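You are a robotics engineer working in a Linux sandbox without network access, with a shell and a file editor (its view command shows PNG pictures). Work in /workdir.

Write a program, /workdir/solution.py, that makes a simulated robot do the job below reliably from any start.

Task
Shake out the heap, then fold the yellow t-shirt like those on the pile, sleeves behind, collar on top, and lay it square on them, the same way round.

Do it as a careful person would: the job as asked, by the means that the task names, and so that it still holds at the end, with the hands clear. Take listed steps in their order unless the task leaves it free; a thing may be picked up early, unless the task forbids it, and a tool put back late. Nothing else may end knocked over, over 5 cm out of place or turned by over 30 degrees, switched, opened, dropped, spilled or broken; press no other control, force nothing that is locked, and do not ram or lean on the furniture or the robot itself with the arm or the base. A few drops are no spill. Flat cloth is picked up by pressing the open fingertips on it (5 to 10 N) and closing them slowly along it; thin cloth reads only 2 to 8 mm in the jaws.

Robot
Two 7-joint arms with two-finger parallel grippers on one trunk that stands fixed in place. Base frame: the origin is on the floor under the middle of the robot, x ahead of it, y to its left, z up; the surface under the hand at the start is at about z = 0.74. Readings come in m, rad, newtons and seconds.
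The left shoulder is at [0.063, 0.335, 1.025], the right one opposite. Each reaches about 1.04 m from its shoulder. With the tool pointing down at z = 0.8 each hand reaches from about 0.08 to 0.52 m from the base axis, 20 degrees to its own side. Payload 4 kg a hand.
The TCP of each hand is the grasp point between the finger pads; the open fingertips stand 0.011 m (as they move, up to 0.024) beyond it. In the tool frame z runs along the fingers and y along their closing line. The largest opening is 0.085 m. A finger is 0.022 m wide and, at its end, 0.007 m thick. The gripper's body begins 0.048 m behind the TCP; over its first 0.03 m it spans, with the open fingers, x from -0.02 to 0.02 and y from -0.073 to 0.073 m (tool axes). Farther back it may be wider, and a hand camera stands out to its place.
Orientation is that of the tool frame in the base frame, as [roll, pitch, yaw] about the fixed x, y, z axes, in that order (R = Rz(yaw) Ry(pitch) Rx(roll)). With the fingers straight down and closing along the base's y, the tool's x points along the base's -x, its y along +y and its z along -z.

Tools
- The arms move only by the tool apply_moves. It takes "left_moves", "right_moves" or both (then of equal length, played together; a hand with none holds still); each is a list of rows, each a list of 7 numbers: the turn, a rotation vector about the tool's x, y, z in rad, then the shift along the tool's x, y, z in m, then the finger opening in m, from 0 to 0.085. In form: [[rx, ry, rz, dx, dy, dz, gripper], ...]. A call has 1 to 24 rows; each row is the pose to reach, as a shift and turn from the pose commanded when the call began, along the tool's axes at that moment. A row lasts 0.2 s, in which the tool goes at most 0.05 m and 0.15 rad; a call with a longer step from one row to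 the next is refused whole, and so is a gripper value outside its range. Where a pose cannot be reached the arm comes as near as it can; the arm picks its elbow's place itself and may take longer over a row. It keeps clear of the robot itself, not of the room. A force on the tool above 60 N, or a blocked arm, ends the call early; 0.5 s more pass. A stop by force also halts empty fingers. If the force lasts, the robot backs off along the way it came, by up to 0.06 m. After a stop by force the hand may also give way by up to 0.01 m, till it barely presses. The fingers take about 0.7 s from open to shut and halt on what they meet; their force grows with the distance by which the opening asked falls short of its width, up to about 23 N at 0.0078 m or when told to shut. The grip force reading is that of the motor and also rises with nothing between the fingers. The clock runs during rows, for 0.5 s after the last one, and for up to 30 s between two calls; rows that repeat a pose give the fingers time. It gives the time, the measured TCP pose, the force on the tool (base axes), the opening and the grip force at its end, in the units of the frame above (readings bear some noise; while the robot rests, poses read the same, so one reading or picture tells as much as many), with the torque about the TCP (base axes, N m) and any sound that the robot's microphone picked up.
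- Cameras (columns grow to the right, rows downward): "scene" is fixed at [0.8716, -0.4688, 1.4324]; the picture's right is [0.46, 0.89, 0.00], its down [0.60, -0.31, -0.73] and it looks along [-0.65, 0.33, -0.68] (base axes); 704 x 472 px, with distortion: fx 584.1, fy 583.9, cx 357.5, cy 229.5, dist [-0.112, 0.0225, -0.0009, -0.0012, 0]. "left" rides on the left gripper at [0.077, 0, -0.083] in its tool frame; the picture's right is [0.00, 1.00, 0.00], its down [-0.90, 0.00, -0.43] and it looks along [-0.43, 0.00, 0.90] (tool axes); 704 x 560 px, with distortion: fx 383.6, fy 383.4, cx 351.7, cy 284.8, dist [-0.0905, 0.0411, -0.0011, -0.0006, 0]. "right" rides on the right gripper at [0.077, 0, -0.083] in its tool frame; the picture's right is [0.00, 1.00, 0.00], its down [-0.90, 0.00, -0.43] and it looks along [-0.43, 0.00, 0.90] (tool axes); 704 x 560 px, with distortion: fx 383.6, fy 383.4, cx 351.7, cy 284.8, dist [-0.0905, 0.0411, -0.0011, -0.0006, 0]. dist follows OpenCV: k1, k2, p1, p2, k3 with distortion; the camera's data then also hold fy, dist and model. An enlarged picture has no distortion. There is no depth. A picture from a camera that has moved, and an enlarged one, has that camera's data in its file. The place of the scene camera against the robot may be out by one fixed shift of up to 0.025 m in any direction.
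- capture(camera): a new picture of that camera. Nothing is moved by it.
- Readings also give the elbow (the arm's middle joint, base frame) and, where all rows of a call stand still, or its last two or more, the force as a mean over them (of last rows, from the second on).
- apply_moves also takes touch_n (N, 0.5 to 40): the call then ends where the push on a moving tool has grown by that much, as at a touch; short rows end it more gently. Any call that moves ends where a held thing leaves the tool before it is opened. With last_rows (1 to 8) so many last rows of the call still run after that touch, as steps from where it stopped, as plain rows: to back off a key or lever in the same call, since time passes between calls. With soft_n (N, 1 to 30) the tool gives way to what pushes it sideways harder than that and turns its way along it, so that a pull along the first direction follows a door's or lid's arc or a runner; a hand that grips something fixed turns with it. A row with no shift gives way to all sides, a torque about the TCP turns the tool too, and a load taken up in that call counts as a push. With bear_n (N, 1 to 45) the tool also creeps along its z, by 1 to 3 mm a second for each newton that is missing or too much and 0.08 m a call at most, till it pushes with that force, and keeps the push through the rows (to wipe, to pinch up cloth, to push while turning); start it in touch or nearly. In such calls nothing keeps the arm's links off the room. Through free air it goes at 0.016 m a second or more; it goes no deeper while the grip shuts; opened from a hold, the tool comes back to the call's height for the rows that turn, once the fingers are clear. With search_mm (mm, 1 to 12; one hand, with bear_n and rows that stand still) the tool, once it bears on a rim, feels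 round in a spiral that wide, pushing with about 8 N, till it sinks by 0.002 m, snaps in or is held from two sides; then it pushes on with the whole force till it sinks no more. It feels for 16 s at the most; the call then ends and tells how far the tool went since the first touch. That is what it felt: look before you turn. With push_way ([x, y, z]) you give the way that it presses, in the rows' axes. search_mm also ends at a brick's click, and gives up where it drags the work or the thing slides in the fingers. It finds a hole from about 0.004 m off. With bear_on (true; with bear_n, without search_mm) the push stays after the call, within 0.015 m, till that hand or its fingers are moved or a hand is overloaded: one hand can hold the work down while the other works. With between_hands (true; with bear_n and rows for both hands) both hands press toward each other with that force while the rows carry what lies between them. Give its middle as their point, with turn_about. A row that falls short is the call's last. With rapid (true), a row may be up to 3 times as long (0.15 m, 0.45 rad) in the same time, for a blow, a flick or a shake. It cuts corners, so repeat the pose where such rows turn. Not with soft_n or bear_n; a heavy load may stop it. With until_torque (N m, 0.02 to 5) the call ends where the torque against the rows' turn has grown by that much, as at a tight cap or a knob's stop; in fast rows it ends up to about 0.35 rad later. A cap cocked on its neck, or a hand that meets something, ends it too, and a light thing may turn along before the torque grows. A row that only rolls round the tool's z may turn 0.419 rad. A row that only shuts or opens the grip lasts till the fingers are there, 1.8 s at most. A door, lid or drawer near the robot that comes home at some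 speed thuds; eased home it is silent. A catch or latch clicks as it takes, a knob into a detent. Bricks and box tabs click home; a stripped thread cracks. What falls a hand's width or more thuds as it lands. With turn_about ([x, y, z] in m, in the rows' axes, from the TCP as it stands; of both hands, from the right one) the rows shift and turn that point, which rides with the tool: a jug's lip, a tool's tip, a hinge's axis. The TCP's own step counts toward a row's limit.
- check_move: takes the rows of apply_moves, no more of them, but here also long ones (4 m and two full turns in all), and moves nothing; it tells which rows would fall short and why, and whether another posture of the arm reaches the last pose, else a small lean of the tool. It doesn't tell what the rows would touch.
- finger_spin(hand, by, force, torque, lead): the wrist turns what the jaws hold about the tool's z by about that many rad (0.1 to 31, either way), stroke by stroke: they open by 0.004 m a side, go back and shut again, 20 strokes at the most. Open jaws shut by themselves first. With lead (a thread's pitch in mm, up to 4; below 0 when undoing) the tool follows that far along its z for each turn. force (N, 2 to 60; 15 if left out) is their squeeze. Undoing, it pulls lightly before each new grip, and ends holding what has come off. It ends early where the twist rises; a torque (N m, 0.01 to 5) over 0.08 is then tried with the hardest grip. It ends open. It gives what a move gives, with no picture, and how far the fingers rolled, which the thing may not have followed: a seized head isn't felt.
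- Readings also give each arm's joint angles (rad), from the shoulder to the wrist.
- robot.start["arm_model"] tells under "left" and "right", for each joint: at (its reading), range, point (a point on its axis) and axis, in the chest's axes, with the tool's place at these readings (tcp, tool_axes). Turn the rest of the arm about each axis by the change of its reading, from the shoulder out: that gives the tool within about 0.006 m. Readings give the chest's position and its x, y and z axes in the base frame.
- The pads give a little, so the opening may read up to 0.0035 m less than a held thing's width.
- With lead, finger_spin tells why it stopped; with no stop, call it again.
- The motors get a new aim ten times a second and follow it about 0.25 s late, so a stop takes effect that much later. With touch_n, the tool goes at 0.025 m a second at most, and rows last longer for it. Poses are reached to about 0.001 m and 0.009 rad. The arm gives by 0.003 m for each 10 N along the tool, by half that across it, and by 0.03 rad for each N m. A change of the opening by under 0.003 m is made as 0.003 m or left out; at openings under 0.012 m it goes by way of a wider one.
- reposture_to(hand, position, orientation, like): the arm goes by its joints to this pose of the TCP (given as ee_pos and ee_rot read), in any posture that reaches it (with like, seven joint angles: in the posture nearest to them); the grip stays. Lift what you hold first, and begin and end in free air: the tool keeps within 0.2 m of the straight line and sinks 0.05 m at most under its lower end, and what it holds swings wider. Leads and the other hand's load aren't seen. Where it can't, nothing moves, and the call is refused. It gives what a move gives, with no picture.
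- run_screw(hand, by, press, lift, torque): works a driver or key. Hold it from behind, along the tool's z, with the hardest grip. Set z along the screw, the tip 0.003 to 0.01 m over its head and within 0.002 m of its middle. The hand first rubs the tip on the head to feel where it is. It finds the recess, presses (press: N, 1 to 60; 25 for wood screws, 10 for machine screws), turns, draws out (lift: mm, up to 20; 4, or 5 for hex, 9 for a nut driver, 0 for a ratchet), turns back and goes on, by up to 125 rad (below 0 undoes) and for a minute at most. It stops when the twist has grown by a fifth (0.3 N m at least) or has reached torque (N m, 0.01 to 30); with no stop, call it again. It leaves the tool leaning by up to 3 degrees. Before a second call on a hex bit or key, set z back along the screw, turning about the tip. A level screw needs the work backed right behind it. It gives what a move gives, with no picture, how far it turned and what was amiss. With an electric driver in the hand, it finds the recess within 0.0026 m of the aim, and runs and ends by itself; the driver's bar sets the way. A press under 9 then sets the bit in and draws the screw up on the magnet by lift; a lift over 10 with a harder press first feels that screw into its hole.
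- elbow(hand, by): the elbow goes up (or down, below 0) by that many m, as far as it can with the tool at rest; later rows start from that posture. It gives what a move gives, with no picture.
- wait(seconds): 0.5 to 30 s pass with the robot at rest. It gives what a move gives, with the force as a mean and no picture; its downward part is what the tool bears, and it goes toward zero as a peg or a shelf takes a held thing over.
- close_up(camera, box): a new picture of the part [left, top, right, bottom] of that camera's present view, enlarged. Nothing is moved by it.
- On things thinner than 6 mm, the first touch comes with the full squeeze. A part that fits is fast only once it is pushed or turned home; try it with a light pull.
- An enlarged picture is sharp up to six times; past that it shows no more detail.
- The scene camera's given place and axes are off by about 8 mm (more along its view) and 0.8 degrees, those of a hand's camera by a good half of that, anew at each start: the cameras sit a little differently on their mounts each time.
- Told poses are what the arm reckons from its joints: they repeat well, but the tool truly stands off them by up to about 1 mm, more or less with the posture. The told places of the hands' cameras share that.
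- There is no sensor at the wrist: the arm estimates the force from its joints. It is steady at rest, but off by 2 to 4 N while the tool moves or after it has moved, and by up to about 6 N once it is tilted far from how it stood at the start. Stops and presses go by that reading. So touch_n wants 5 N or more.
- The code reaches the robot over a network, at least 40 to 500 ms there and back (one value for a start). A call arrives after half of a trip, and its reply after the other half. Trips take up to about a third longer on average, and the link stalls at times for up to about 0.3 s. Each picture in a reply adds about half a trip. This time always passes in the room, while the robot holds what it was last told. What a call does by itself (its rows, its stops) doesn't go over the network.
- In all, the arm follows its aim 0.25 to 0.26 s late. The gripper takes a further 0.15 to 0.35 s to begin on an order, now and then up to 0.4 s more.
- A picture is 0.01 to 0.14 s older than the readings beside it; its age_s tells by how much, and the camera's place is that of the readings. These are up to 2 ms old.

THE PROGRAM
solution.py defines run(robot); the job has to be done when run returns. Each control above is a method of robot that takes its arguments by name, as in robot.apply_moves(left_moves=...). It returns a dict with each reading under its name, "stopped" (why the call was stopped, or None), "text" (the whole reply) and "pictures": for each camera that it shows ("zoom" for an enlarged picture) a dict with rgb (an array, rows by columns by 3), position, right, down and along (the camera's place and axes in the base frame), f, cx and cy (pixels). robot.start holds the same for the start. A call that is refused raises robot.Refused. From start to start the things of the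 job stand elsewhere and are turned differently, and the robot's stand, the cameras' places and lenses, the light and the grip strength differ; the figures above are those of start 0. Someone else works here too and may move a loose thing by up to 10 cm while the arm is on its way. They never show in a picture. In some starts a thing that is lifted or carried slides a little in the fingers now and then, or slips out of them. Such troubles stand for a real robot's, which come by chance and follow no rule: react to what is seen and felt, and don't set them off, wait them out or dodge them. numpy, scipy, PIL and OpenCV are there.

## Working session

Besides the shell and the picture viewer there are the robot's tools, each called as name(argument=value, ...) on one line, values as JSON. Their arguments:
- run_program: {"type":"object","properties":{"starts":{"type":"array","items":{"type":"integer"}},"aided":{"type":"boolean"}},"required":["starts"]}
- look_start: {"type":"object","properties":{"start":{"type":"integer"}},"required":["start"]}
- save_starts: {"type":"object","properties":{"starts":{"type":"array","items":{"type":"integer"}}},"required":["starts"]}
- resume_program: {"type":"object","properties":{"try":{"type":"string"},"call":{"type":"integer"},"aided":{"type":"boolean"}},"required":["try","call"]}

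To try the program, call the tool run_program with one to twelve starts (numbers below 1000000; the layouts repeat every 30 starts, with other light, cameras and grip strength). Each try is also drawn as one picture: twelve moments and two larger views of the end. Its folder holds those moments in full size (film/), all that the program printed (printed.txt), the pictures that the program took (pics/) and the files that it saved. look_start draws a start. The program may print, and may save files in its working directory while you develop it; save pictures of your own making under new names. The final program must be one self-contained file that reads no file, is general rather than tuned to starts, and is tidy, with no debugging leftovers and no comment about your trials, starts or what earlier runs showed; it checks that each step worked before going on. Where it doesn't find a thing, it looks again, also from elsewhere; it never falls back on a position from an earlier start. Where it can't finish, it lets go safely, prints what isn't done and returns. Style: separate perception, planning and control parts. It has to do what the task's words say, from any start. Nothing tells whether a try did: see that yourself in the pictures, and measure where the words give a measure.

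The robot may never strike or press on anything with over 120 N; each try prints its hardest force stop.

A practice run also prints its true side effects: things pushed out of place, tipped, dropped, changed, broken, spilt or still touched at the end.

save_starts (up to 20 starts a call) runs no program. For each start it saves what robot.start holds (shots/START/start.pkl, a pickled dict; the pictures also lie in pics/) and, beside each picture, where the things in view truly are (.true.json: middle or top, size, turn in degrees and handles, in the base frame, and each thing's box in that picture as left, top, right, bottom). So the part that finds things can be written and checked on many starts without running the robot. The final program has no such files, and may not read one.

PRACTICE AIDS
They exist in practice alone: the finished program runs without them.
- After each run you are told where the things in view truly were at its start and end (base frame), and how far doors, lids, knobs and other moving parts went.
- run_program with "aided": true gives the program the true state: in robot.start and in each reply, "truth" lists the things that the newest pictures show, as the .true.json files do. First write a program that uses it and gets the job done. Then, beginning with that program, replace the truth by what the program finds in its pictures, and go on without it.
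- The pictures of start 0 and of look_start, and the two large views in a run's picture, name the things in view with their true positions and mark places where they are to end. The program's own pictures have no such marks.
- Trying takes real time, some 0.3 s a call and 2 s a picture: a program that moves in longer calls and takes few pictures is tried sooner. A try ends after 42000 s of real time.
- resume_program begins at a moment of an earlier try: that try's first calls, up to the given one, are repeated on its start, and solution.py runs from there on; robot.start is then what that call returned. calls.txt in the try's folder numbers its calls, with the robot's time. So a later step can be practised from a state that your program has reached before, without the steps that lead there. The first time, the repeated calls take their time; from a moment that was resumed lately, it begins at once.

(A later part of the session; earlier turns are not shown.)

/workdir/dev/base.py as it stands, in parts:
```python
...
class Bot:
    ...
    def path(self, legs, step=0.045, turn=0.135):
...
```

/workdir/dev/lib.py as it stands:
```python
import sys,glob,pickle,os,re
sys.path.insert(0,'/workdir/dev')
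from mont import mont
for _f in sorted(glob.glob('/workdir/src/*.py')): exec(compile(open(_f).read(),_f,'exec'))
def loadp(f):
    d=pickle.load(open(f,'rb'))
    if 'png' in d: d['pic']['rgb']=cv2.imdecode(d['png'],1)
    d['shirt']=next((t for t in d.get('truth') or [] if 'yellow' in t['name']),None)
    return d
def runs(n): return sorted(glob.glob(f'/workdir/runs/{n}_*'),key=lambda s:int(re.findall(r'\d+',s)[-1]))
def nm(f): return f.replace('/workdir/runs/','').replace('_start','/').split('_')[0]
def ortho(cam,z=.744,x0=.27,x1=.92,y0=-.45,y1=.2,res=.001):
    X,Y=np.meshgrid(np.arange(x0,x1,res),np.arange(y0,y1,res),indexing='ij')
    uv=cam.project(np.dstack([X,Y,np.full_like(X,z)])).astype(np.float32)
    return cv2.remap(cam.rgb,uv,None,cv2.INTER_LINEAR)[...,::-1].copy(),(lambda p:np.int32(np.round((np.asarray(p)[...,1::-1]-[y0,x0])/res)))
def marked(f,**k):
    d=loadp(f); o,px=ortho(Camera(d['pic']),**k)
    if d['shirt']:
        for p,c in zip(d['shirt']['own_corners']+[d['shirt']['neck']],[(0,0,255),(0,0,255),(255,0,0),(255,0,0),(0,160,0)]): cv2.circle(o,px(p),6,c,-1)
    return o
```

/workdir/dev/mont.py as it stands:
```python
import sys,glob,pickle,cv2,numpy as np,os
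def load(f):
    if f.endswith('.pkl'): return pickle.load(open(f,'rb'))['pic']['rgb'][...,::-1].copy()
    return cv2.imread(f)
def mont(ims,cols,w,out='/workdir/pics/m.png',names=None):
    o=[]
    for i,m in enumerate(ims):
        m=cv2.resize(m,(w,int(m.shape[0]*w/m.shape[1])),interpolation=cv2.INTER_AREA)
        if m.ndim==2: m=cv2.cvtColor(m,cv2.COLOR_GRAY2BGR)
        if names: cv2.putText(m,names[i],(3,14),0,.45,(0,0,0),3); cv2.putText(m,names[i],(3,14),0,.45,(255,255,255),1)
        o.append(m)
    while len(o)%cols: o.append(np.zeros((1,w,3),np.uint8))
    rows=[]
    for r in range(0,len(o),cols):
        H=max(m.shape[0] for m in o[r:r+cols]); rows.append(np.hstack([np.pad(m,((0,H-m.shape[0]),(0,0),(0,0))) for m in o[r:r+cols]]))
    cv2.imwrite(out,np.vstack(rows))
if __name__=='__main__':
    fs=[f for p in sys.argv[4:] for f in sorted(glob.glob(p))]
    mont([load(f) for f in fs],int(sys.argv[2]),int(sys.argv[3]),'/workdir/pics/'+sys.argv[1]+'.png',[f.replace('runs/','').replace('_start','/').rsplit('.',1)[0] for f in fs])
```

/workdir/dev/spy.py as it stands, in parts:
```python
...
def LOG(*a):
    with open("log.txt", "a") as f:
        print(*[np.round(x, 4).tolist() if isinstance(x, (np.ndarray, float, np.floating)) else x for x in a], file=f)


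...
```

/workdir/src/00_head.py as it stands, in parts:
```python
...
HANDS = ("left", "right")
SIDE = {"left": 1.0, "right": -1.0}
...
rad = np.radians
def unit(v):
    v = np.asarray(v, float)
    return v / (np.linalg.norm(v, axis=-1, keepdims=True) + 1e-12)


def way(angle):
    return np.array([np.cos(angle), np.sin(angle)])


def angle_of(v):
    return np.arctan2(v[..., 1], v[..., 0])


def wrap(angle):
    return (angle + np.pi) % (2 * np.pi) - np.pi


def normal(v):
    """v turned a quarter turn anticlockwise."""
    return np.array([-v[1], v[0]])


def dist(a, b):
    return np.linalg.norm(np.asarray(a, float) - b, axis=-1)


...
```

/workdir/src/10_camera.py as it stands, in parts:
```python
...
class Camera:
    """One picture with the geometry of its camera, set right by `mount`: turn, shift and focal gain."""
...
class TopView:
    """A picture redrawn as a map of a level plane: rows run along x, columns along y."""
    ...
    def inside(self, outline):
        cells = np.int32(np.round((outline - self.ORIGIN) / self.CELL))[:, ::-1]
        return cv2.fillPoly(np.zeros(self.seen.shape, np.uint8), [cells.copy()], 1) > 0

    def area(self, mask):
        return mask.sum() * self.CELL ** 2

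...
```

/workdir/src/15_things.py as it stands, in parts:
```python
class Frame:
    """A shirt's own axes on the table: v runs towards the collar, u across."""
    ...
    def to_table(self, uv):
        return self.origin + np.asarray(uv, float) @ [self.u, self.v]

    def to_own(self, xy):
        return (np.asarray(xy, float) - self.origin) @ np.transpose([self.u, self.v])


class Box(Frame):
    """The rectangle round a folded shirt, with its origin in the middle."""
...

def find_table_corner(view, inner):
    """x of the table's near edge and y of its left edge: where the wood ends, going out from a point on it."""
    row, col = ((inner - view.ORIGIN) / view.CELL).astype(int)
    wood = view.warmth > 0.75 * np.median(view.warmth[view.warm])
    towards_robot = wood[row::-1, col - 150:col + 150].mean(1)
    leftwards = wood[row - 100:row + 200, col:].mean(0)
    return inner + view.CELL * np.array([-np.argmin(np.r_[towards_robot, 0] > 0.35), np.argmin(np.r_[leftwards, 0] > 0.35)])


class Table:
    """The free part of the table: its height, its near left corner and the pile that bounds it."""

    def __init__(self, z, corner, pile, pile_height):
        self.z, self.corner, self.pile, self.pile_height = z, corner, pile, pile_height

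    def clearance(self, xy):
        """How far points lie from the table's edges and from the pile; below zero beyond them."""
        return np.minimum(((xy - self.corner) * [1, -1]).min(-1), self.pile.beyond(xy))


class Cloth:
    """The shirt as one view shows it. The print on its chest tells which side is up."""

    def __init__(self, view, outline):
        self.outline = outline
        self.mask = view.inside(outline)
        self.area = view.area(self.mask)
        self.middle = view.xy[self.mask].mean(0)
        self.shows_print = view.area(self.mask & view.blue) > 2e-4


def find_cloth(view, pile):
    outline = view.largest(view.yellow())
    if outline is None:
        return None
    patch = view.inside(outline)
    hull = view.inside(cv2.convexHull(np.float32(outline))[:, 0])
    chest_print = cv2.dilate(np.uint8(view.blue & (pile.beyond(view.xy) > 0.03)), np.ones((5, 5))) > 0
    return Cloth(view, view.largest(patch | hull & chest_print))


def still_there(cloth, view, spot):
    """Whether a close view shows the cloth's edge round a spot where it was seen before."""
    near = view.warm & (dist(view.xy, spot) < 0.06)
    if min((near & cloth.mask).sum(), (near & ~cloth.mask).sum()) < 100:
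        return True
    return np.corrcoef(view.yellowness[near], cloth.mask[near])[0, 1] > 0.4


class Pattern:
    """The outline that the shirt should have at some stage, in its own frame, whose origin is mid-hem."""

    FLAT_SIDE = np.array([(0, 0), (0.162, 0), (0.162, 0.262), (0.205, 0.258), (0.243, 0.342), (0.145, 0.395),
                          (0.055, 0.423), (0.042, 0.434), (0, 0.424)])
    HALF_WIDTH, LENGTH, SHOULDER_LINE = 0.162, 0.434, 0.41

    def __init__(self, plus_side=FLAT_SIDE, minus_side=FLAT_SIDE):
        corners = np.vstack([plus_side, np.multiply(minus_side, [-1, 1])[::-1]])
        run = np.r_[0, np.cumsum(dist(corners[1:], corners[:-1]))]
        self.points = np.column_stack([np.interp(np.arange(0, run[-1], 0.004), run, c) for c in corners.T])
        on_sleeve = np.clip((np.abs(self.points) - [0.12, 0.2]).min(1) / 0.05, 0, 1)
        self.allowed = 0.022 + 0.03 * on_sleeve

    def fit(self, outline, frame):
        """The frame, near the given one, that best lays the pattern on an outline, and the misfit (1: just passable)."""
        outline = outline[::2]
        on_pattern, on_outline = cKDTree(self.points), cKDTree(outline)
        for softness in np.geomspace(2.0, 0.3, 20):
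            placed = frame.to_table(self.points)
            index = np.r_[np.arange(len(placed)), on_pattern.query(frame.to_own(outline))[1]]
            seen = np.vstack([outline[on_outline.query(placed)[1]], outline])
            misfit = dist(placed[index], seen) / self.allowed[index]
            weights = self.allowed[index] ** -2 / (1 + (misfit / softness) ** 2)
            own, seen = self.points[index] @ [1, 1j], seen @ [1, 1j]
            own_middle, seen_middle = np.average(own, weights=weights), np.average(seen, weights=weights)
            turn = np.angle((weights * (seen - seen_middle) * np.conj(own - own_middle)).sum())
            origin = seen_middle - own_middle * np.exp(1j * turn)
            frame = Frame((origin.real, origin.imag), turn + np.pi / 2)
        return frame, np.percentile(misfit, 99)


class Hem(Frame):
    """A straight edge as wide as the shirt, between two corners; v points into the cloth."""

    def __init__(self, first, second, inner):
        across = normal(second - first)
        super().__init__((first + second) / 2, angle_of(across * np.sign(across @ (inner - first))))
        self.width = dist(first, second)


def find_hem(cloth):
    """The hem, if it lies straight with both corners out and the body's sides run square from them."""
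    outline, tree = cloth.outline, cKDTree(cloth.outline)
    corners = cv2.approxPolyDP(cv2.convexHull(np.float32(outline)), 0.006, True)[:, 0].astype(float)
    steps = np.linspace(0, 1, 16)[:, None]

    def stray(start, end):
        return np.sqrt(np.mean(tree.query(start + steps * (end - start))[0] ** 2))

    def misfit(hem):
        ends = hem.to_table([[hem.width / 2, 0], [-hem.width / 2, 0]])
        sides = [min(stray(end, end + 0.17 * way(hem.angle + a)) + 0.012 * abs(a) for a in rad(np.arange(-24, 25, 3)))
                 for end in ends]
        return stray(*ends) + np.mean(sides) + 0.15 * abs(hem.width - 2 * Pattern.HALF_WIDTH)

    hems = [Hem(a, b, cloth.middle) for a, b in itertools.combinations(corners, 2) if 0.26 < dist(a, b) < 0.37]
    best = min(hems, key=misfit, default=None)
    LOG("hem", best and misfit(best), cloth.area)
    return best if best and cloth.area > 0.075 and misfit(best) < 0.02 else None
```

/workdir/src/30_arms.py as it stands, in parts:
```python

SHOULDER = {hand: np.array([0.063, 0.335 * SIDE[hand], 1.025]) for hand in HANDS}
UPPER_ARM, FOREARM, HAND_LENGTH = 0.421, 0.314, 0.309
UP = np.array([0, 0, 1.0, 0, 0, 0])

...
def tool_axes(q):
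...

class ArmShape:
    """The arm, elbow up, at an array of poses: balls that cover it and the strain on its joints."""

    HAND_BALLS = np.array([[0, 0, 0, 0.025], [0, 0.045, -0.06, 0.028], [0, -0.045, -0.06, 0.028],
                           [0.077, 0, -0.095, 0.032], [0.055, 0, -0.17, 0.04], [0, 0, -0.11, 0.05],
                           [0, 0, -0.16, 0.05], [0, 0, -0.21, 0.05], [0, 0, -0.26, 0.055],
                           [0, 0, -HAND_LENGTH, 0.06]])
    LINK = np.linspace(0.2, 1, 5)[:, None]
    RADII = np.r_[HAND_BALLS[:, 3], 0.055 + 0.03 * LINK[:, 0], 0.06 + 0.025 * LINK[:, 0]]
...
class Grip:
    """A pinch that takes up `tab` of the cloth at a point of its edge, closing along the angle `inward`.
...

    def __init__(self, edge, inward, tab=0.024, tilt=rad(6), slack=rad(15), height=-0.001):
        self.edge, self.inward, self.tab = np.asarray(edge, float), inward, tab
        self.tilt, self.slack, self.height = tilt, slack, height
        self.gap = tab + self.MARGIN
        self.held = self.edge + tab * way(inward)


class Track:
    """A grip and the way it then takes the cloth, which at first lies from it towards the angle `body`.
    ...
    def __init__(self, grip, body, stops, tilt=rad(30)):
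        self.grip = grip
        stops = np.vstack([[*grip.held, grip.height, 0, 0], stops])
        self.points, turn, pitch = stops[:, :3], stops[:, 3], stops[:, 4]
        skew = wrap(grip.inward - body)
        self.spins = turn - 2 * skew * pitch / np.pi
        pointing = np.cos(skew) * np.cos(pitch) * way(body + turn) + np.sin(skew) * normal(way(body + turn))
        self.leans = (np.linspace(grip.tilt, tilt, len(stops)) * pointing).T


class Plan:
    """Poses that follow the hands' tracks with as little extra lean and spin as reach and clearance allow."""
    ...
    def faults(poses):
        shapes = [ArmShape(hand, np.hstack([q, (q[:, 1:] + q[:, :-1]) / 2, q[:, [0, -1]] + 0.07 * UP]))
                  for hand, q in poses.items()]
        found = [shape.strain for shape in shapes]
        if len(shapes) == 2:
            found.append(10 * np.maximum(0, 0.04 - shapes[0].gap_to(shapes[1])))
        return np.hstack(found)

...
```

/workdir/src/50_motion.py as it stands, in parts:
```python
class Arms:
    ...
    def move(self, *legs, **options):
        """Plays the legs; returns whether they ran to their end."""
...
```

View /workdir/pics/m.png

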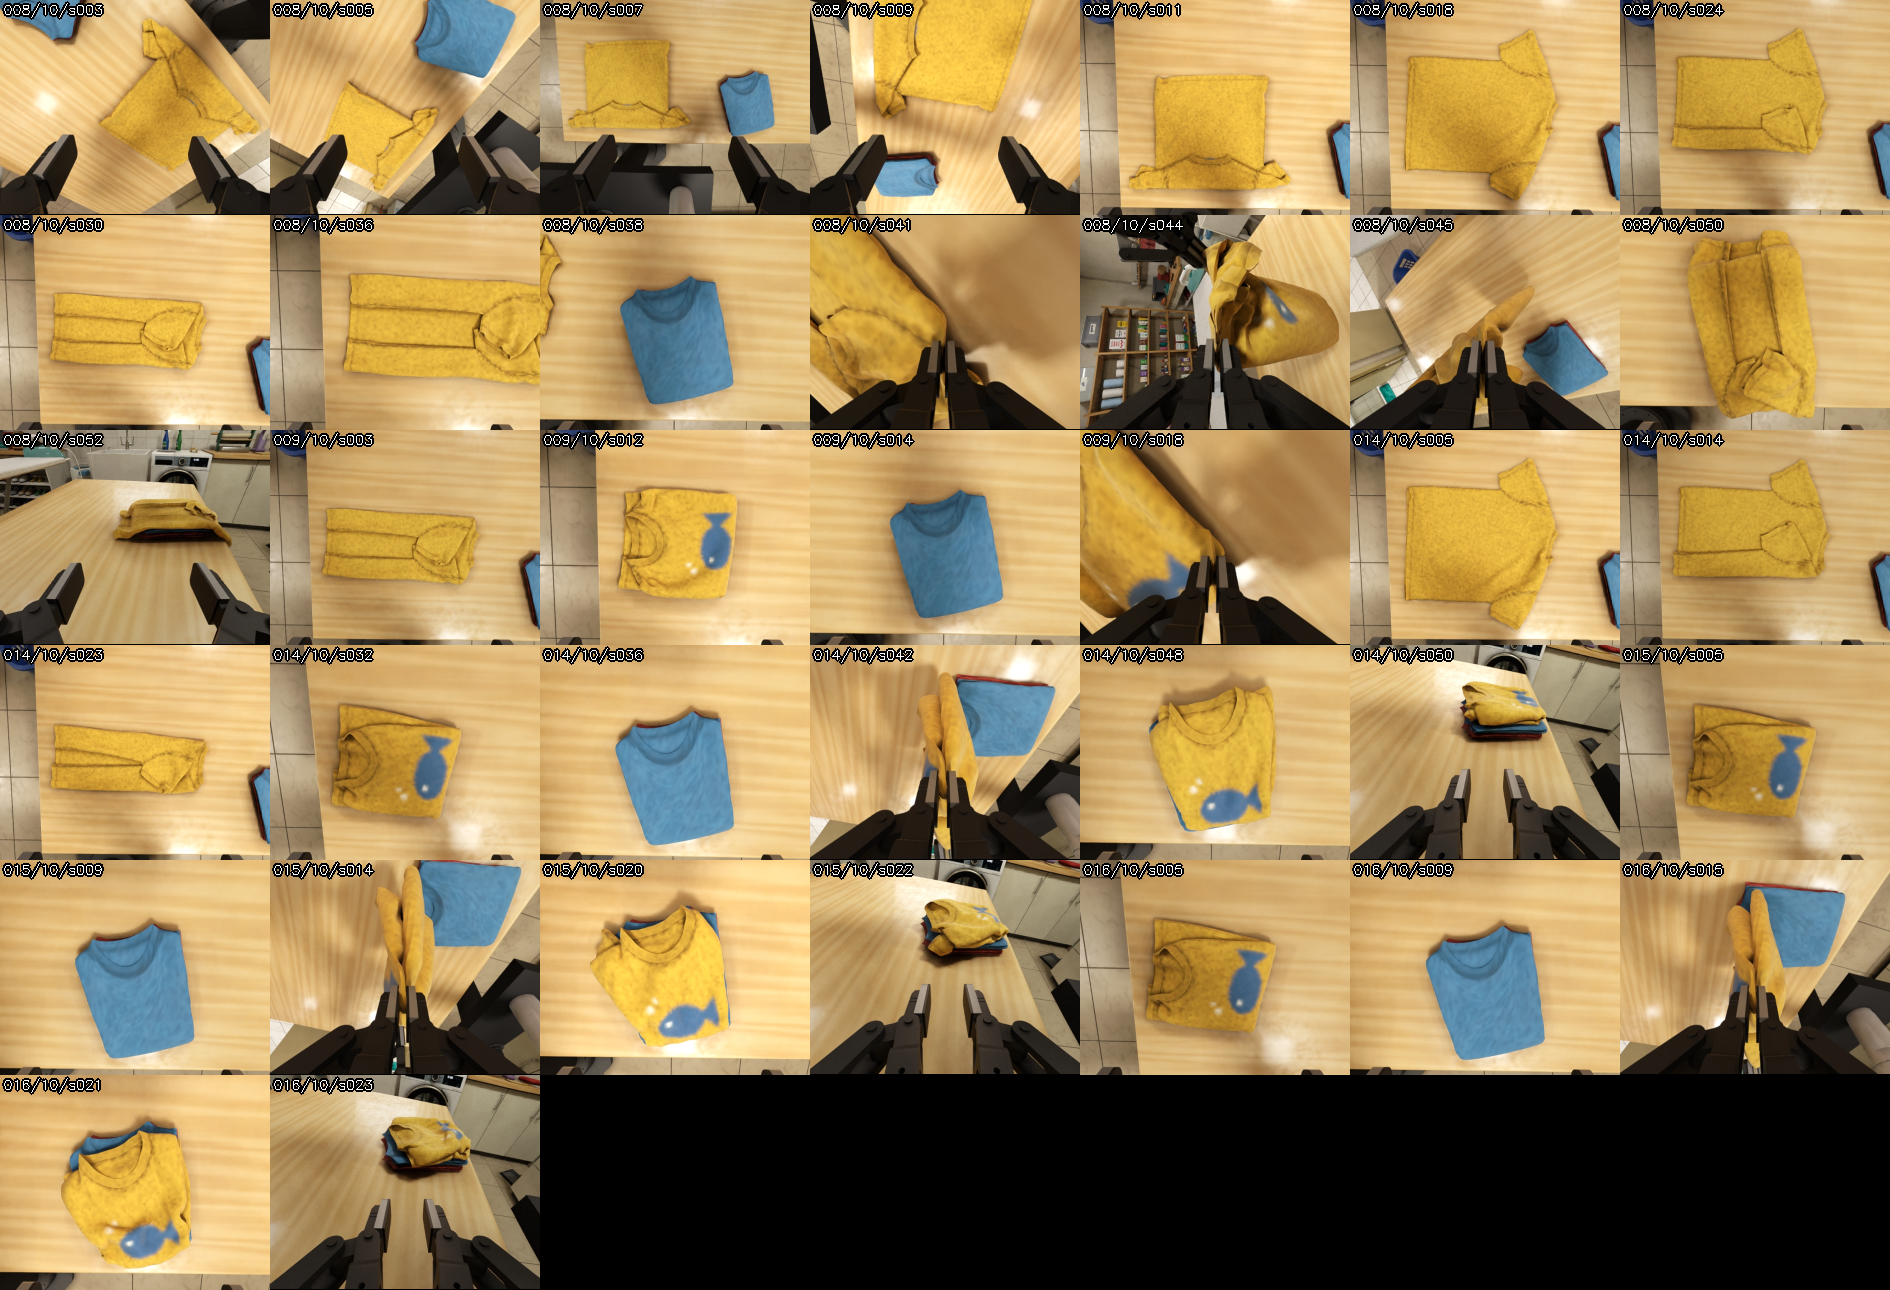

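```bash
cd /workdir; grep -h "stopped in" runs/*/log.txt | sed 's/.*stopped in/stopped in/' | cut -c1-260 | sed 's/[0-9.]\+/N/g' | sort | uniq -c; cat > /tmp/a.py <<'E'
import sys; sys.path.insert(0,'/workdir/dev')
from lib import *
def edge(profile):
    profile=np.r_[profile]
    k=10
    step=np.convolve(profile,np.r_[-np.ones(k),np.ones(k)]/k,'valid')
    return step.argmax()+k, step.max()
for r in runs('005'):
    f=[f for f in sorted(glob.glob(r+'/s*_right_*.pkl'))][1]
    v=TopView(Camera(loadp(f)['pic']),.74)
    row,col=((np.array([.5,-.1])-v.ORIGIN)/v.CELL).astype(int)
    a=np.median(v.warmth[row::-1,col-100:col+100],1); b=np.median(v.warmth[row-100:row+150,col:],0)
    print(nm(f),(.5-edge(a)[0]*v.CELL).round(3),(-.1+edge(b)[0]*v.CELL).round(3),b[100:260:10].round(2))
E
python3 /tmp/a.py
```

```text
      1 stopped in row N (left hand): the arm was blocked; the commanded pose is now the measured one
     12 stopped in row N (left hand): the force on the tool changed by as much as was asked; the commanded pose now lies on the row's line, as far along as the tool got
      1 stopped in row N (right hand): the arm was blocked; the commanded pose is now the measured one
     12 stopped in row N (right hand): the force on the tool changed by as much as was asked; the commanded pose now lies on the row's line, as far along as the tool got
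005/0/s012 0.287 0.263 [0.66 0.65 0.64 0.64 0.64 0.65 0.64 0.52 0.5  0.49 0.48 0.46 0.43 0.44
 0.4  0.  ]
005/1/s012 0.292 0.267 [0.63 0.62 0.61 0.61 0.62 0.61 0.58 0.39 0.37 0.35 0.34 0.34 0.33 0.33
 0.3  0.  ]
005/2/s012 0.292 0.15 [0.52 0.51 0.49 0.5  0.51 0.51 0.5  0.26 0.25 0.23 0.22 0.22 0.21 0.2
 0.1  0.  ]
005/3/s012 0.293 0.264 [0.59 0.58 0.58 0.58 0.58 0.58 0.56 0.37 0.34 0.31 0.3  0.29 0.36 0.28
 0.22 0.  ]
005/4/s012 0.29 0.149 [0.45 0.44 0.43 0.43 0.44 0.44 0.44 0.21 0.19 0.18 0.17 0.16 0.15 0.14
 0.1  0.  ]
005/5/s012 0.29 0.266 [0.6  0.59 0.57 0.58 0.59 0.58 0.56 0.37 0.35 0.35 0.34 0.34 0.38 0.32
 0.27 0.  ]
005/7/s012 0.29 0.269 [0.64 0.64 0.63 0.62 0.63 0.63 0.63 0.52 0.48 0.46 0.44 0.43 0.43 0.42
 0.39 0.  ]
005/9/s012 0.292 0.272 [0.57 0.57 0.56 0.55 0.55 0.56 0.55 0.4  0.34 0.32 0.31 0.29 0.29 0.29
 0.26 0.  ]
005/10/s012 0.292 0.266 [0.66 0.65 0.64 0.64 0.64 0.64 0.64 0.38 0.36 0.34 0.32 0.31 0.3  0.3
 0.22 0.  ]
005/12/s012 0.292 0.267 [0.66 0.65 0.64 0.63 0.64 0.65 0.64 0.46 0.39 0.38 0.37 0.36 0.36 0.35
 0.32 0.  ]
005/13/s012 0.29 0.269 [0.61 0.61 0.59 0.59 0.6  0.6  0.61 0.47 0.46 0.45 0.44 0.44 0.43 0.42
 0.41 0.  ]
005/16/s012 0.288 0.146 [0.55 0.54 0.53 0.53 0.54 0.54 0.54 0.3  0.28 0.26 0.25 0.25 0.26 0.24
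 0.2  0.  ]
```

```bash
cd /workdir; python3 - <<'E'
import re
p='src/15_things.py'; s=open(p).read()
a=s.index('def find_table_corner'); b=s.index('def find_cloth')
s=s[:a]+'''def find_table_corner(view, inner):
    """x of the table's near edge and y of its left edge: where the wood ends, going out from a point on it."""
    row, col = ((inner - view.ORIGIN) / view.CELL).astype(int)

    def reach(profile):
        profile = np.minimum(profile, np.median(view.warmth[view.warm]))
        drop = np.convolve(profile, np.repeat([-0.2, 0.2], 5), "valid")
        first = np.argmax(drop > 0.06)
        return view.CELL * (first + drop[first:first + 10].argmax() + 5)

    return inner + [-reach(np.median(view.warmth[row::-1, col - 100:col + 130], 1)),
                    reach(np.median(view.warmth[row - 100:row + 150, col:], 0))]


class Table:
    """The free part of the table: its height, its near left corner and the pile that bounds it on the right."""

    def __init__(self, z, corner, pile, pile_height):
        self.z, self.pile, self.pile_height = z, pile, pile_height
        self.near, self.left = corner

    def free_width(self):
        return self.left - self.pile.outline[:, 1].max()

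    def level_under(self, points):
        """Height of the one surface, table or pile, that lies under all these points; None at an edge."""
        beyond = self.pile.beyond(points)
        if beyond.max() < -0.012:
            return self.pile_height
        on_table = points[:, 0].min() > self.near and points[:, 1].max() < self.left
        return 0.0 if on_table and beyond.min() > 0.025 else None


class Cloth:
    """The shirt as one view shows it. The print on its chest tells which side is up."""

    def __init__(self, view, outline):
        mask = view.inside(outline)
        self.outline = outline
        self.corners = cv2.approxPolyDP(cv2.convexHull(np.float32(outline)), 0.006, True)[:, 0].astype(float)
        self.spans = sorted(itertools.combinations(self.corners, 2), key=lambda pair: -dist(*pair))
        self.area = view.area(mask)
        self.middle = view.xy[mask].mean(0)
        self.shows_print = view.area(mask & view.blue) > 2e-4


'''+s[b:]
a=s.index('def still_there'); b=s.index('class Pattern')
s=s[:a]+s[b:]
s=s.replace('''    HALF_WIDTH, LENGTH, SHOULDER_LINE = 0.162, 0.434, 0.41
''','''    HALF_WIDTH, HALF_SPAN, LENGTH, SHOULDER_LINE = 0.162, 0.243, 0.434, 0.412
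''')
s=s.replace('''    def fit(self, outline, frame):
        """The frame, near the given one, that best lays the pattern on an outline, and the misfit (1: just passable)."""
        outline = outline[::2]
''','''    @classmethod
    def folded_side(cls, crease):
        return np.vstack([(0, 0), crease, cls.FLAT_SIDE[-3:]])

    def fit(self, outline, angle):
        """The frame, near the given angle, that best lays the pattern on an outline, and the misfit (1: passable)."""
        outline = outline[::2]
        frame = Frame(outline.mean(0) - Frame((0, 0), angle).to_table(self.points.mean(0)), angle)
''')
s=s.replace('''    outline, tree = cloth.outline, cKDTree(cloth.outline)
    corners = cv2.approxPolyDP(cv2.convexHull(np.float32(outline)), 0.006, True)[:, 0].astype(float)
''','''    tree = cKDTree(cloth.outline)
''')
s=s.replace('for a, b in itertools.combinations(corners, 2) if','for a, b in cloth.spans if').replace('misfit(best) < 0.02 else','misfit(best) < 0.018 else')
open(p,'w').write(s)

p='src/30_arms.py'; s=open(p).read()
s=s.replace('\n\nSHOULDER = {hand: np.array([0.063, 0.335 * SIDE[hand], 1.025]) for hand in HANDS}','\n\n# ---------------------------------------------------------------- planning\n\nSHOULDER = {hand: np.array([0.06, 0.33 * SIDE[hand], 1.025]) for hand in HANDS}')
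s=s.replace('''class ArmShape:''','''def drawn_back(q, back, up):
    """Poses moved back along their fingers, and up."""
    return q + np.concatenate([-back * tool_axes(q)[..., 2], 0 * q[..., 3:]], -1) + up * UP


class ArmShape:''')
s=s.replace('''slack=rad(15), height=-0.001):
        self.edge, self.inward, self.tab = np.asarray(edge, float), inward, tab
        self.tilt, self.slack, self.height = tilt, slack, height
        self.gap = tab + self.MARGIN
        self.held = self.edge + tab * way(inward)
''','''slack=rad(15), height=0.0):
        self.inward, self.tilt, self.slack, self.height = inward, tilt, slack, height
        self.gap = tab + self.MARGIN
        self.held = edge + tab * way(inward)
        self.fingertips = np.array([self.held, self.held - self.gap * way(inward)])
''')
s=s.replace("stops = np.vstack([[*grip.held, grip.height, 0, 0], stops])","stops = np.vstack([[*grip.held, 0, 0, 0], stops])")
s=s.replace("np.hstack([q, (q[:, 1:] + q[:, :-1]) / 2, q[:, [0, -1]] + 0.07 * UP]))","np.hstack([q, (q[:, 1:] + q[:, :-1]) / 2, drawn_back(q[:, -1:], 0.06, 0.04)]))")
open(p,'w').write(s)
E
cat > src/40_moves.py <<'E'


class Move:
    """One handling of the shirt: up to the stop numbered `top`, a shake there, and down at `pace` a row."""

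    FAULT_LIMIT = 0.13

    def __init__(self, tracks, top, pace, shake=0.0):
        self.tracks, self.top, self.pace, self.shake = tracks, top, pace, shake

    def plan(self, table):
        """The easiest way for the hands to share the tracks; None if they can't make this move."""
        if any(table.level_under(track.grip.fingertips) is None for track in self.tracks):
            return None
        orders = itertools.permutations(HANDS) if len(self.tracks) == 2 else [("right",)]
        plans = [Plan(dict(zip(hands, self.tracks)), table.z) for hands in orders]
        LOG("plans", *[np.array([p.cost, p.fault]) for p in plans])
        return min((plan for plan in plans if plan.fault < self.FAULT_LIMIT), key=lambda plan: plan.cost, default=None)


def tip_grip(cloth, tip, tab=0.028, height=0.0):
    nearby = cloth.outline[dist(cloth.outline, tip) < 0.045].mean(0)
    return Grip(tip, angle_of(unit(nearby - tip) + 0.5 * unit(cloth.middle - tip)), tab, slack=rad(40), height=height)


def corner_grip(outline, outward, tab, tilt):
    reach = outline @ outward
    corner = outline[reach > reach.max() - 0.004].mean(0)
    return Grip(corner + outward * (reach.max() - corner @ outward), angle_of(-outward), tab, tilt)


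def trail(grip, table):
    """Shakes the shirt from one hand and draws it out along the table, so that its lowest tip lies apart."""
    start, end = np.array([table.near + 0.57, table.left - 0.405]), np.array([table.near + 0.1, table.left - 0.125])
    descent = [[*(start + share * (end - start)), height, 0, 0]
               for share, height in ((0, 0.56), (0.2, 0.31), (0.6, 0.12), (1, 0.02))]
    return Move([Track(grip, grip.inward, [[*grip.held, 0.25, 0, 0], *descent], tilt=0)], 2, 0.044, shake=0.08)


def trails(cloth, away_from, table, height=0.0):
    """Trails by each tip, the farthest first, and lastly by the middle."""
    for tip in sorted(cloth.corners, key=lambda corner: -dist(corner, away_from)):
        yield trail(tip_grip(cloth, tip, 0.028 if cloth.area > 0.045 else 0.042, height), table)
    yield trail(Grip(cloth.middle - [0, 0.016], np.pi / 2, 0.04, tilt=0), table)


def lay(grips, body, flip, width, end, heading, hang, shake):
    """Hangs the shirt from both hands and lays it down behind them as they go along `heading` to `end`."""
    middle = (grips[0].held + grips[1].held) / 2
    turn = wrap(heading - body - (0 if flip else np.pi))
    start = end - (hang + 0.03) * way(heading)
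    tracks = []
    for grip in grips:
        aside = [way(angle_of(grip.held - middle) + share * turn) * width / 2 for share in (0.5, 1)]
        stops = [[*(grip.held + 0.03 * way(body)), 0.1, 0, 1.0],
                 [*((middle + start) / 2 + aside[0]), 0.95 * hang, turn / 2, np.pi / 2]]
        for share, height, laid in ((0, hang + 0.05, 0), (0.2, 0.65 * hang, 0.2), (0.6, 0.22 * hang, 0.5), (1, 0.008, 1)):
            pitch = np.pi / 2 * (1 + (laid if flip else -laid))
            stops.append([*(start + share * (end - start) + aside[1]), height, turn, pitch])
        tracks.append(Track(grip, body, stops))
    return Move(tracks, 3, 0.04, shake)


def spread(grips, body, hang, table):
    """Shakes the shirt from both hands and lays it towards the robot, whichever side up comes easier."""
    end = np.array([table.near + 0.09, table.left - min(table.free_width() / 2, 0.28)])
    return lay(grips, body, np.cos(body) < 0, dist(grips[0].held, grips[1].held), end, np.pi, hang, shake=0.06)


def tip_spreads(cloth, table):
    for a, b in cloth.spans[:3]:
        across = normal(b - a) * np.sign(normal(b - a)[0])
        yield spread([tip_grip(cloth, a), tip_grip(cloth, b)], angle_of(across), 0.30, table)


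def shoulder_spreads(cloth, table):
    """Spreads by the shoulders, for a shirt that was laid by a sleeve and the opposite corner of its hem.

    The other sleeve is then the tip that lies far from that line, and the shoulders lie between the two.
    """
    ends = cloth.spans[0]
    across = normal(unit(ends[1] - ends[0]))
    sleeves = max(itertools.product(ends, cloth.corners), key=lambda p: dist(*p) + abs((p[1] - p[0]) @ across))
    chord = Chord(*sleeves, cloth.middle)
    u, v = chord.to_own(cloth.outline).T
    for half in (min(0.145, 0.42 * chord.width), 0.22 * chord.width):
        edges = [chord.to_table([at, v[np.abs(u - at) < 0.004].min()]) for at in (half, -half)]
        yield spread([Grip(edge, chord.angle, 0.028) for edge in edges], chord.angle, 0.38, table)


def hem_lays(hem, face_up, table, shake):
    """Lays the shirt face down across the folding place or, where that is too far a turn, half way to it."""
    grips = [Grip(hem.to_table([side * (hem.width / 2 - 0.014), 0]), hem.angle, 0.022) for side in (1, -1)]
    heading = FOLDING_ANGLE + np.pi
    if abs(wrap(heading - hem.angle - (0 if face_up else np.pi))) < rad(125):
        margin = np.clip((table.free_width() - Pattern.LENGTH) / 2, 0.015, 0.048)
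        end = np.array([table.near + Pattern.HALF_SPAN + 0.03, table.left - margin - 0.022])
        yield lay(grips, hem.angle, face_up, min(hem.width - 0.01, 0.29), end, heading, 0.39, shake)
    yield spread(grips, hem.angle, 0.39, table)


def fold(grips, crease_point, over, land, rise):
    """Takes the grips in an arc across a crease, in the direction `over`, to their mirror places."""
    tracks = []
    for grip in grips:
        radius = (crease_point - grip.held) @ over
        stops = [[*(grip.held + over * radius * (1 - np.cos(a))), rise * radius * np.sin(a) + land * a / np.pi, 0, a]
                 for a in np.linspace(0, np.pi, 7)[1:]]
        tracks.append(Track(grip, angle_of(over), stops))
    return Move(tracks, 3, 0.035)


def side_crease(pile):
    """The ends of a side's crease, a little inside the pile's width because folded cloth bulges."""
    return np.array([(pile.width / 2 - TUNE["hem"], 0), (pile.width / 2 - TUNE["top"], Pattern.SHOULDER_LINE)])


def side_fold(cloth, frame, pile, side):
    """Folds one side over the back, by the hem's corner and the sleeve's tip."""
    u, v = (frame.to_own(cloth.outline) * [side, 1]).T
    edges = [(u[(v > 0.015) & (v < 0.04)].max(), 0.02), (u.max() - 0.006, v[u > u.max() - 0.022].mean())]
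    crease = frame.to_table(side_crease(pile) * [side, 1])
    over = side * normal(unit(crease[1] - crease[0]))
    grips = [Grip(edge, angle_of(over)) for edge in frame.to_table(np.multiply(edges, [side, 1]))]
    return fold(grips, crease[0], over, 0.014, 0.85)


def cross_fold(cloth, frame, pile):
    """Folds the collar's half over the hem's, by the shoulders."""
    grips = [corner_grip(cloth.outline, unit(frame.v + side * frame.u), 0.03, rad(15)) for side in (1, -1)]
    crease = frame.to_own(cloth.outline)[:, 1].max() - pile.length - TUNE["length"]
    return fold(grips, frame.to_table([0, crease]), -frame.v, 0.025, TUNE["rise"])


def carry(box, table):
    """Lifts the folded shirt by its creased end, sets its collar's end on the pile's and lowers the rest."""
    pile, top = table.pile, table.pile_height
    turn = wrap(pile.angle - box.angle)
    grips = [corner_grip(box.outline, unit(side * box.u - box.v), 0.035, rad(20)) for side in (1, -1)]
    held = box.to_own([grip.held for grip in grips])
    hang = box.length / 2 - held[:, 1].mean()
    midway = Frame((box.to_table([0, 0.6 * hang]) + pile.to_table([0, hang])) / 2, box.angle + turn / 2)

    leads = np.linspace(TUNE["lead"] * hang, 0.5 * hang, 40)
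    farthest = [dist(np.c_[pile.to_table(held + [0, lead]), [table.z + top + hang] * 2], SHOULDER["left"]).min()
                for lead in leads]
    lead = leads[np.argmax(np.less(farthest, FULL_REACH))]
    shift = min(0.0, lead - 0.8 * hang)
    LOG("carry", held, hang, lead, shift, farthest[0])
    course = [(box, 0.15 * hang, 0.5 * hang, 0, 0.7), (box, 0.6 * hang, hang + 0.03, 0, np.pi / 2),
              (midway, 0, top + hang + 0.05, turn / 2, np.pi / 2), (pile, lead, top + hang + 0.045, turn, np.pi / 2),
              (pile, min(lead, 0.87 * hang), top + hang - 0.012, turn, np.pi / 2),
              (pile, 0.45 * hang + shift, top + 0.6 * hang, turn, 1.0),
              (pile, 0.12 * hang + shift, top + 0.28 * hang, turn, 0.5), (pile, shift, top + 0.013, turn, 0)]
    return Move([Track(grip, box.angle, [[*frame.to_table(own + [0, ahead]), *rest] for frame, ahead, *rest in course])
                 for grip, own in zip(grips, held)], 4, 0.03)
E
python3 - <<'E'
p='/workdir/src/15_things.py'; s=open(p).read()
s=s.replace('''class Hem(Frame):
    """A straight edge as wide as the shirt, between two corners; v points into the cloth."""''','''class Chord(Frame):
    """The line between two corners of the shirt, with its origin in the middle; v points into the cloth."""''').replace("[Hem(a, b","[Chord(a, b")
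open(p,'w').write(s)
p='/workdir/src/30_arms.py'; s=open(p).read()
s=s.replace("UP = np.array([0, 0, 1.0, 0, 0, 0])","FULL_REACH = 1.04\nFOLDING_ANGLE = rad(-92)\nUP = np.array([0, 0, 1.0, 0, 0, 0])\nTUNE = dict(hem=0.003, top=0.008, length=0.023, rise=0.7, lead=0.95)")
open(p,'w').write(s)
E
cat > /tmp/p.py <<'E'
import sys,time; sys.path.insert(0,'/workdir/dev')
import lib
from lib import *
np.set_printoptions(linewidth=200,suppress=True,precision=3)
lib.LOG=lambda *a:print(*[np.round(x,3).tolist() if isinstance(x,(np.ndarray,float)) else x for x in a],end=' ')
def rect(w,l): return np.array([[u,v] for u in np.linspace(-w/2,w/2,90) for v in (-l/2,l/2)]+[[u,v] for v in np.linspace(-l/2,l/2,90) for u in (-w/2,w/2)])
def table(k):
    p=np.load('dev/piles.npy')[k]; return Table(.74,(.29,.146),Box(Frame(p[:2],p[2]).to_table(rect(.177,.215)),p[2]),.042)
def cl(run,k,n): return find_cloth(TopView(Camera(loadp(glob.glob(f'runs/{run}_start{k}/s{n:03d}*')[0])['pic']),.744),table(k).pile)
def go(name,moves,T):
    print(name,end=' '); t=time.time()
    for m in moves:
        P=m.plan(T)
        if P: print(round(time.time()-t,1),*[(h[0],np.degrees(q[[0,m.top,-1],3:]).round().astype(int).tolist()) for h,q in P.poses.items()]); return P
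    print('NONE')
if __name__=='__main__':
    for k,n in((3,12),(2,20),(9,20)): c=cl('005',k,n); go('trail',trails(c,[.39,.02],table(k)),table(k))
    for k,n in((2,28),(9,29),(16,29),(1,36)): c=cl('005',k,n); go('tips',tip_spreads(c,table(k)),table(k))
    for k,n in((2,37),(4,45),(5,45),(7,37),(9,39),(10,37),(16,39)):
        c=cl('005',k,n); P=go('should',shoulder_spreads(c,table(k)),table(k)); neck=loadp(glob.glob(f'runs/005_start{k}/s{n:03d}*')[0])['shirt']['neck'][:2]; print('    ',[dist(t.grip.held,neck).round(3) for t in P.tracks.values()])
    for k,n in((1,45),(7,46),(9,49)):
        c=cl('005',k,n); h=find_hem(c)
        for f in (0,1): go('hem',hem_lays(h,f,table(k),0),table(k))
    T=table(10); c=cl('008',10,18); h=find_hem(c)
    for f in (0,1): go('rehem',hem_lays(h,f,T,0),T)
    S=Pattern.folded_side(side_crease(T.pile))
    for run,ns in (('008',(18,24,30)),('014',(5,14,23))):
        for n,pat,mv in zip(ns,(Pattern(),Pattern(S),Pattern(S,S)),(lambda *a:side_fold(*a,1),lambda *a:side_fold(*a,-1),cross_fold)):
            c=cl(run,10,n); F,m=pat.fit(c.outline,FOLDING_ANGLE); print(F.origin,np.degrees(F.angle).round(1),m.round(2),end=' '); go('fold',[mv(c,F,T.pile)],T)
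    B=Box(Frame([.565,0],rad(88)).to_table(rect(.18,.22)),rad(88))
    for k in (10,1,3,7,8,9,17,19): go(f'carry{k}',[carry(B,table(k))],table(k))
E
python3 /tmp/p.py
```

```text
trail plans [0.176, 0.001] 0.0 ('r', [[-1, 6, 26], [53, 8, 25], [10, 0, 26]])
trail plans [0.276, 0.003] 0.1 ('r', [[1, 7, 66], [53, 7, 72], [11, 2, 77]])
trail plans [0.19, 0.001] 0.1 ('r', [[-5, 0, 89], [53, 6, 89], [12, 1, 89]])
tips plans [0.39, 0.005] [385.358, 1.128] 0.5 ('l', [[5, -4, 52], [9, -22, 92], [-10, -30, -16]]) ('r', [[7, 10, 59], [9, 5, -91], [-6, 31, 14]])
tips plans [0.441, 0.006] [352.592, 0.958] 0.7 ('l', [[5, -3, 59], [7, -29, 91], [-3, -30, -4]]) ('r', [[8, 10, 54], [9, 11, -90], [-7, 30, 13]])
tips plans [0.066, 0.003] [311.018, 1.026] 0.6 ('l', [[3, -5, 30], [0, -43, 91], [-11, -28, -13]]) ('r', [[-3, 5, 30], [10, 1, -89], [9, 30, -13]])
tips plans [0.302, 0.004] [347.258, 0.973] 0.4 ('l', [[6, -2, -107], [8, -24, -90], [5, -6, -182]]) ('r', [[5, 10, 51], [10, 6, -90], [5, 32, -5]])
should plans [0.382, 0.005] [14.028, 0.242] 1.6 ('l', [[2, -1, -127], [37, -14, -91], [38, -2, -90]]) ('r', [[-5, 3, 54], [28, -1, 92], [7, -10, 90]])
     [np.float64(0.166), np.float64(0.151)]
should plans [95.06, 0.529] [0.203, 0.003] 1.7 ('r', [[4, -3, 86], [30, -1, 92], [9, -10, 90]]) ('l', [[8, -1, -94], [35, -15, -90], [37, -2, -90]])
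     [np.float64(0.291), np.float64(0.193)]
should plans [0.314, 0.004] [42.159, 0.462] 1.5 ('l', [[0, -2, -122], [36, -15, -90], [37, -2, -90]]) ('r', [[-5, 3, 57], [29, 0, 90], [8, -10, 89]])
     [np.float64(0.23), np.float64(0.064)]
should plans [0.188, 0.001] [379.554, 1.09] 1.2 ('l', [[-5, -3, -57], [36, -15, -92], [38, -2, -90]]) ('r', [[-5, -3, 123], [29, 0, 91], [8, -10, 90]])
     [np.float64(0.147), np.float64(0.166)]
should plans [0.312, 0.004] [24.51, 0.239] 1.6 ('l', [[1, 0, -127], [36, -14, -91], [38, -2, -90]]) ('r', [[-5, 4, 53], [29, 0, 91], [7, -10, 90]])
     [np.float64(0.184), np.float64(0.13)]
should plans [0.184, 0.001] [137.005, 0.651] 1.1 ('l', [[-4, -4, -52], [35, -15, -90], [37, -3, -90]]) ('r', [[-5, -4, 128], [30, 0, 92], [9, -10, 90]])
     [np.float64(0.15), np.float64(0.167)]
should plans [0.519, 0.007] [141.469, 0.528] 1.1 ('l', [[5, -2, -131], [36, -14, -91], [36, -3, -91]]) ('r', [[-4, 4, 50], [30, 3, 91], [11, -16, 89]])
     [np.float64(0.156), np.float64(0.164)]
hem 0.006 0.1 hem plans [0.177, 0.001] [47.895, 0.522] 0.2 ('l', [[-6, -1, -90], [-2, -39, 9], [-3, -37, -1]]) ('r', [[-6, 0, -91], [19, 14, -2], [20, -12, -2]])
hem plans [7.629, 0.192] [74.451, 0.696] plans [0.208, 0.002] [67.881, 0.559] 1.7 ('l', [[-5, -1, -91], [37, -18, -90], [38, -3, -90]]) ('r', [[-6, 0, 89], [32, 0, 91], [8, -10, 89]])
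hem 0.017 0.132 hem plans [0.284, 0.003] [7.63, 0.054] 0.3 ('l', [[-2, -6, -89], [1, -37, 8], [-7, -40, -1]]) ('r', [[-6, 0, -92], [19, 15, 0], [22, -14, -1]])
hem plans [0.33, 0.008] [91.578, 0.731] 0.6 ('l', [[-1, -5, 90], [38, -47, -3], [6, -44, -3]]) ('r', [[-6, 0, 88], [-5, -5, -3], [1, -14, -2]])
hem 0.01 0.114 hem plans [0.287, 0.004] [37.84, 0.395] 0.3 ('l', [[-1, -5, -97], [4, -36, 9], [-3, -36, -1]]) ('r', [[-6, 1, -100], [20, 14, 0], [21, -13, -1]])
hem plans [7.197, 0.185] [81.42, 0.643] plans [0.302, 0.003] [140.112, 0.79] 1.7 ('l', [[-1, -4, -97], [37, -17, -88], [38, -3, -90]]) ('r', [[-6, 1, 80], [32, 0, 92], [9, -10, 89]])
hem 0.005 0.149 rehem plans [0.346, 0.004] [7.602, 0.193] 0.5 ('l', [[-1, -8, -4], [-1, -38, 7], [-3, -36, -1]]) ('r', [[13, -3, 1], [21, 7, -2], [19, -11, -3]])
rehem plans [0.439, 0.004] [279.608, 0.953] 0.6 ('l', [[0, -7, -4], [40, -11, -88], [32, -1, -89]]) ('r', [[12, -2, 180], [32, -5, 92], [10, -14, 89]])
[0.581 0.097] 266.6 0.51 fold plans [0.047, 0.004] [481.764, 1.11] 1.0 ('l', [[6, 0, -93], [1, 0, -93], [-25, 0, -93]]) ('r', [[4, -6, -94], [2, -1, -93], [-22, 2, -93]])
[0.574 0.097] 266.1 0.46 fold plans [0.204, 0.005] [178.194, 0.662] 1.3 ('l', [[-3, -2, -94], [1, 0, -95], [31, -2, -95]]) ('r', [[2, 3, 85], [0, -1, 85], [29, -6, 85]])
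[0.585 0.099] 266.7 0.92 fold plans [1.766, 0.104] [4.016, 0.014] 0.5 ('l', [[16, 3, -48], [15, -9, -3], [20, -25, 42]]) ('r', [[-2, 9, 42], [-16, 8, -3], [13, -8, -48]])
[0.581 0.096] 266.6 0.51 fold plans [0.047, 0.004] [189.959, 0.65] 1.6 ('l', [[6, 0, -93], [1, -1, -93], [-25, -1, -93]]) ('r', [[4, -6, -94], [1, -1, -93], [-22, 2, -93]])
[0.575 0.095] 268.0 0.63 fold plans [0.2, 0.005] [430.207, 1.014] 1.3 ('l', [[-3, -2, -92], [1, 0, -93], [30, -1, -93]]) ('r', [[2, 3, 87], [1, -3, 87], [29, -6, 87]])
[0.583 0.1  ] 265.8 0.57 fold plans [1.662, 0.109] [3.385, 0.018] 0.5 ('l', [[25, 0, -45], [28, -4, 0], [26, -30, 39]]) ('r', [[-9, 13, 37], [-17, 13, -3], [-3, 9, -44]])
carry [[0.065, -0.085], [-0.065, -0.085]] 0.195 0.185 0.0 0.94 carry10 plans [249.193, 0.703] [0.218, 0.002] 0.8 ('r', [[-11, 17, 43], [-6, 8, -76], [19, 22, -31]]) ('l', [[17, 10, -47], [21, -46, -76], [16, -32, -120]])
carry [[0.065, -0.085], [-0.065, -0.085]] 0.195 0.185 0.0 1.026 carry1 plans [502.183, 0.922] [0.391, 0.005] 0.9 ('r', [[-11, 18, 43], [22, 33, -85], [2, 17, -43]]) ('l', [[17, 10, -47], [29, -68, -93], [19, -40, -134]])
carry [[0.065, -0.085], [-0.065, -0.085]] 0.195 0.185 0.0 1.035 carry3 plans [303.4, 0.893] [0.449, 0.004] 0.8 ('r', [[-11, 19, 43], [21, 35, -99], [24, 20, -56]]) ('l', [[17, 10, -47], [55, -59, -96], [16, -34, -146]])
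carry [[0.065, -0.085], [-0.065, -0.085]] 0.195 0.185 0.0 0.973 carry7 plans [683.257, 0.939] [1.19, 0.015] 0.9 ('r', [[-12, 19, 42], [-4, -6, -67], [-37, -18, -6]]) ('l', [[17, 10, -47], [30, -49, -69], [-6, -75, -77]])
carry [[0.065, -0.085], [-0.065, -0.085]] 0.195 0.152 -0.005 1.062 carry8 plans [460.579, 0.958] [0.449, 0.011] 0.9 ('r', [[-11, 17, 43], [8, 13, -99], [24, 18, -54]]) ('l', [[17, 10, -47], [32, -77, -101], [23, -37, -144]])
carry [[0.065, -0.085], [-0.065, -0.085]] 0.195 0.143 -0.014 1.075 carry9 plans [158.868, 0.735] [0.716, 0.039] 0.9 ('r', [[-11, 19, 42], [20, 13, -113], [29, 12, -68]]) ('l', [[17, 10, -47], [31, -75, -119], [10, -37, -158]])
carry [[0.065, -0.085], [-0.065, -0.085]] 0.195 0.145 -0.011 1.072 carry17 plans [189.854, 0.776] [0.623, 0.032] 1.0 ('r', [[-12, 19, 42], [19, 15, -112], [29, 12, -68]]) ('l', [[17, 10, -47], [27, -77, -119], [11, -37, -158]])
carry [[0.065, -0.085], [-0.065, -0.085]] 0.195 0.181 0.0 1.043 carry19 plans [215.45, 0.852] [0.44, 0.015] 0.9 ('r', [[-11, 18, 43], [24, 36, -100], [25, 22, -57]]) ('l', [[17, 10, -47], [35, -75, -108], [16, -34, -147]])
```

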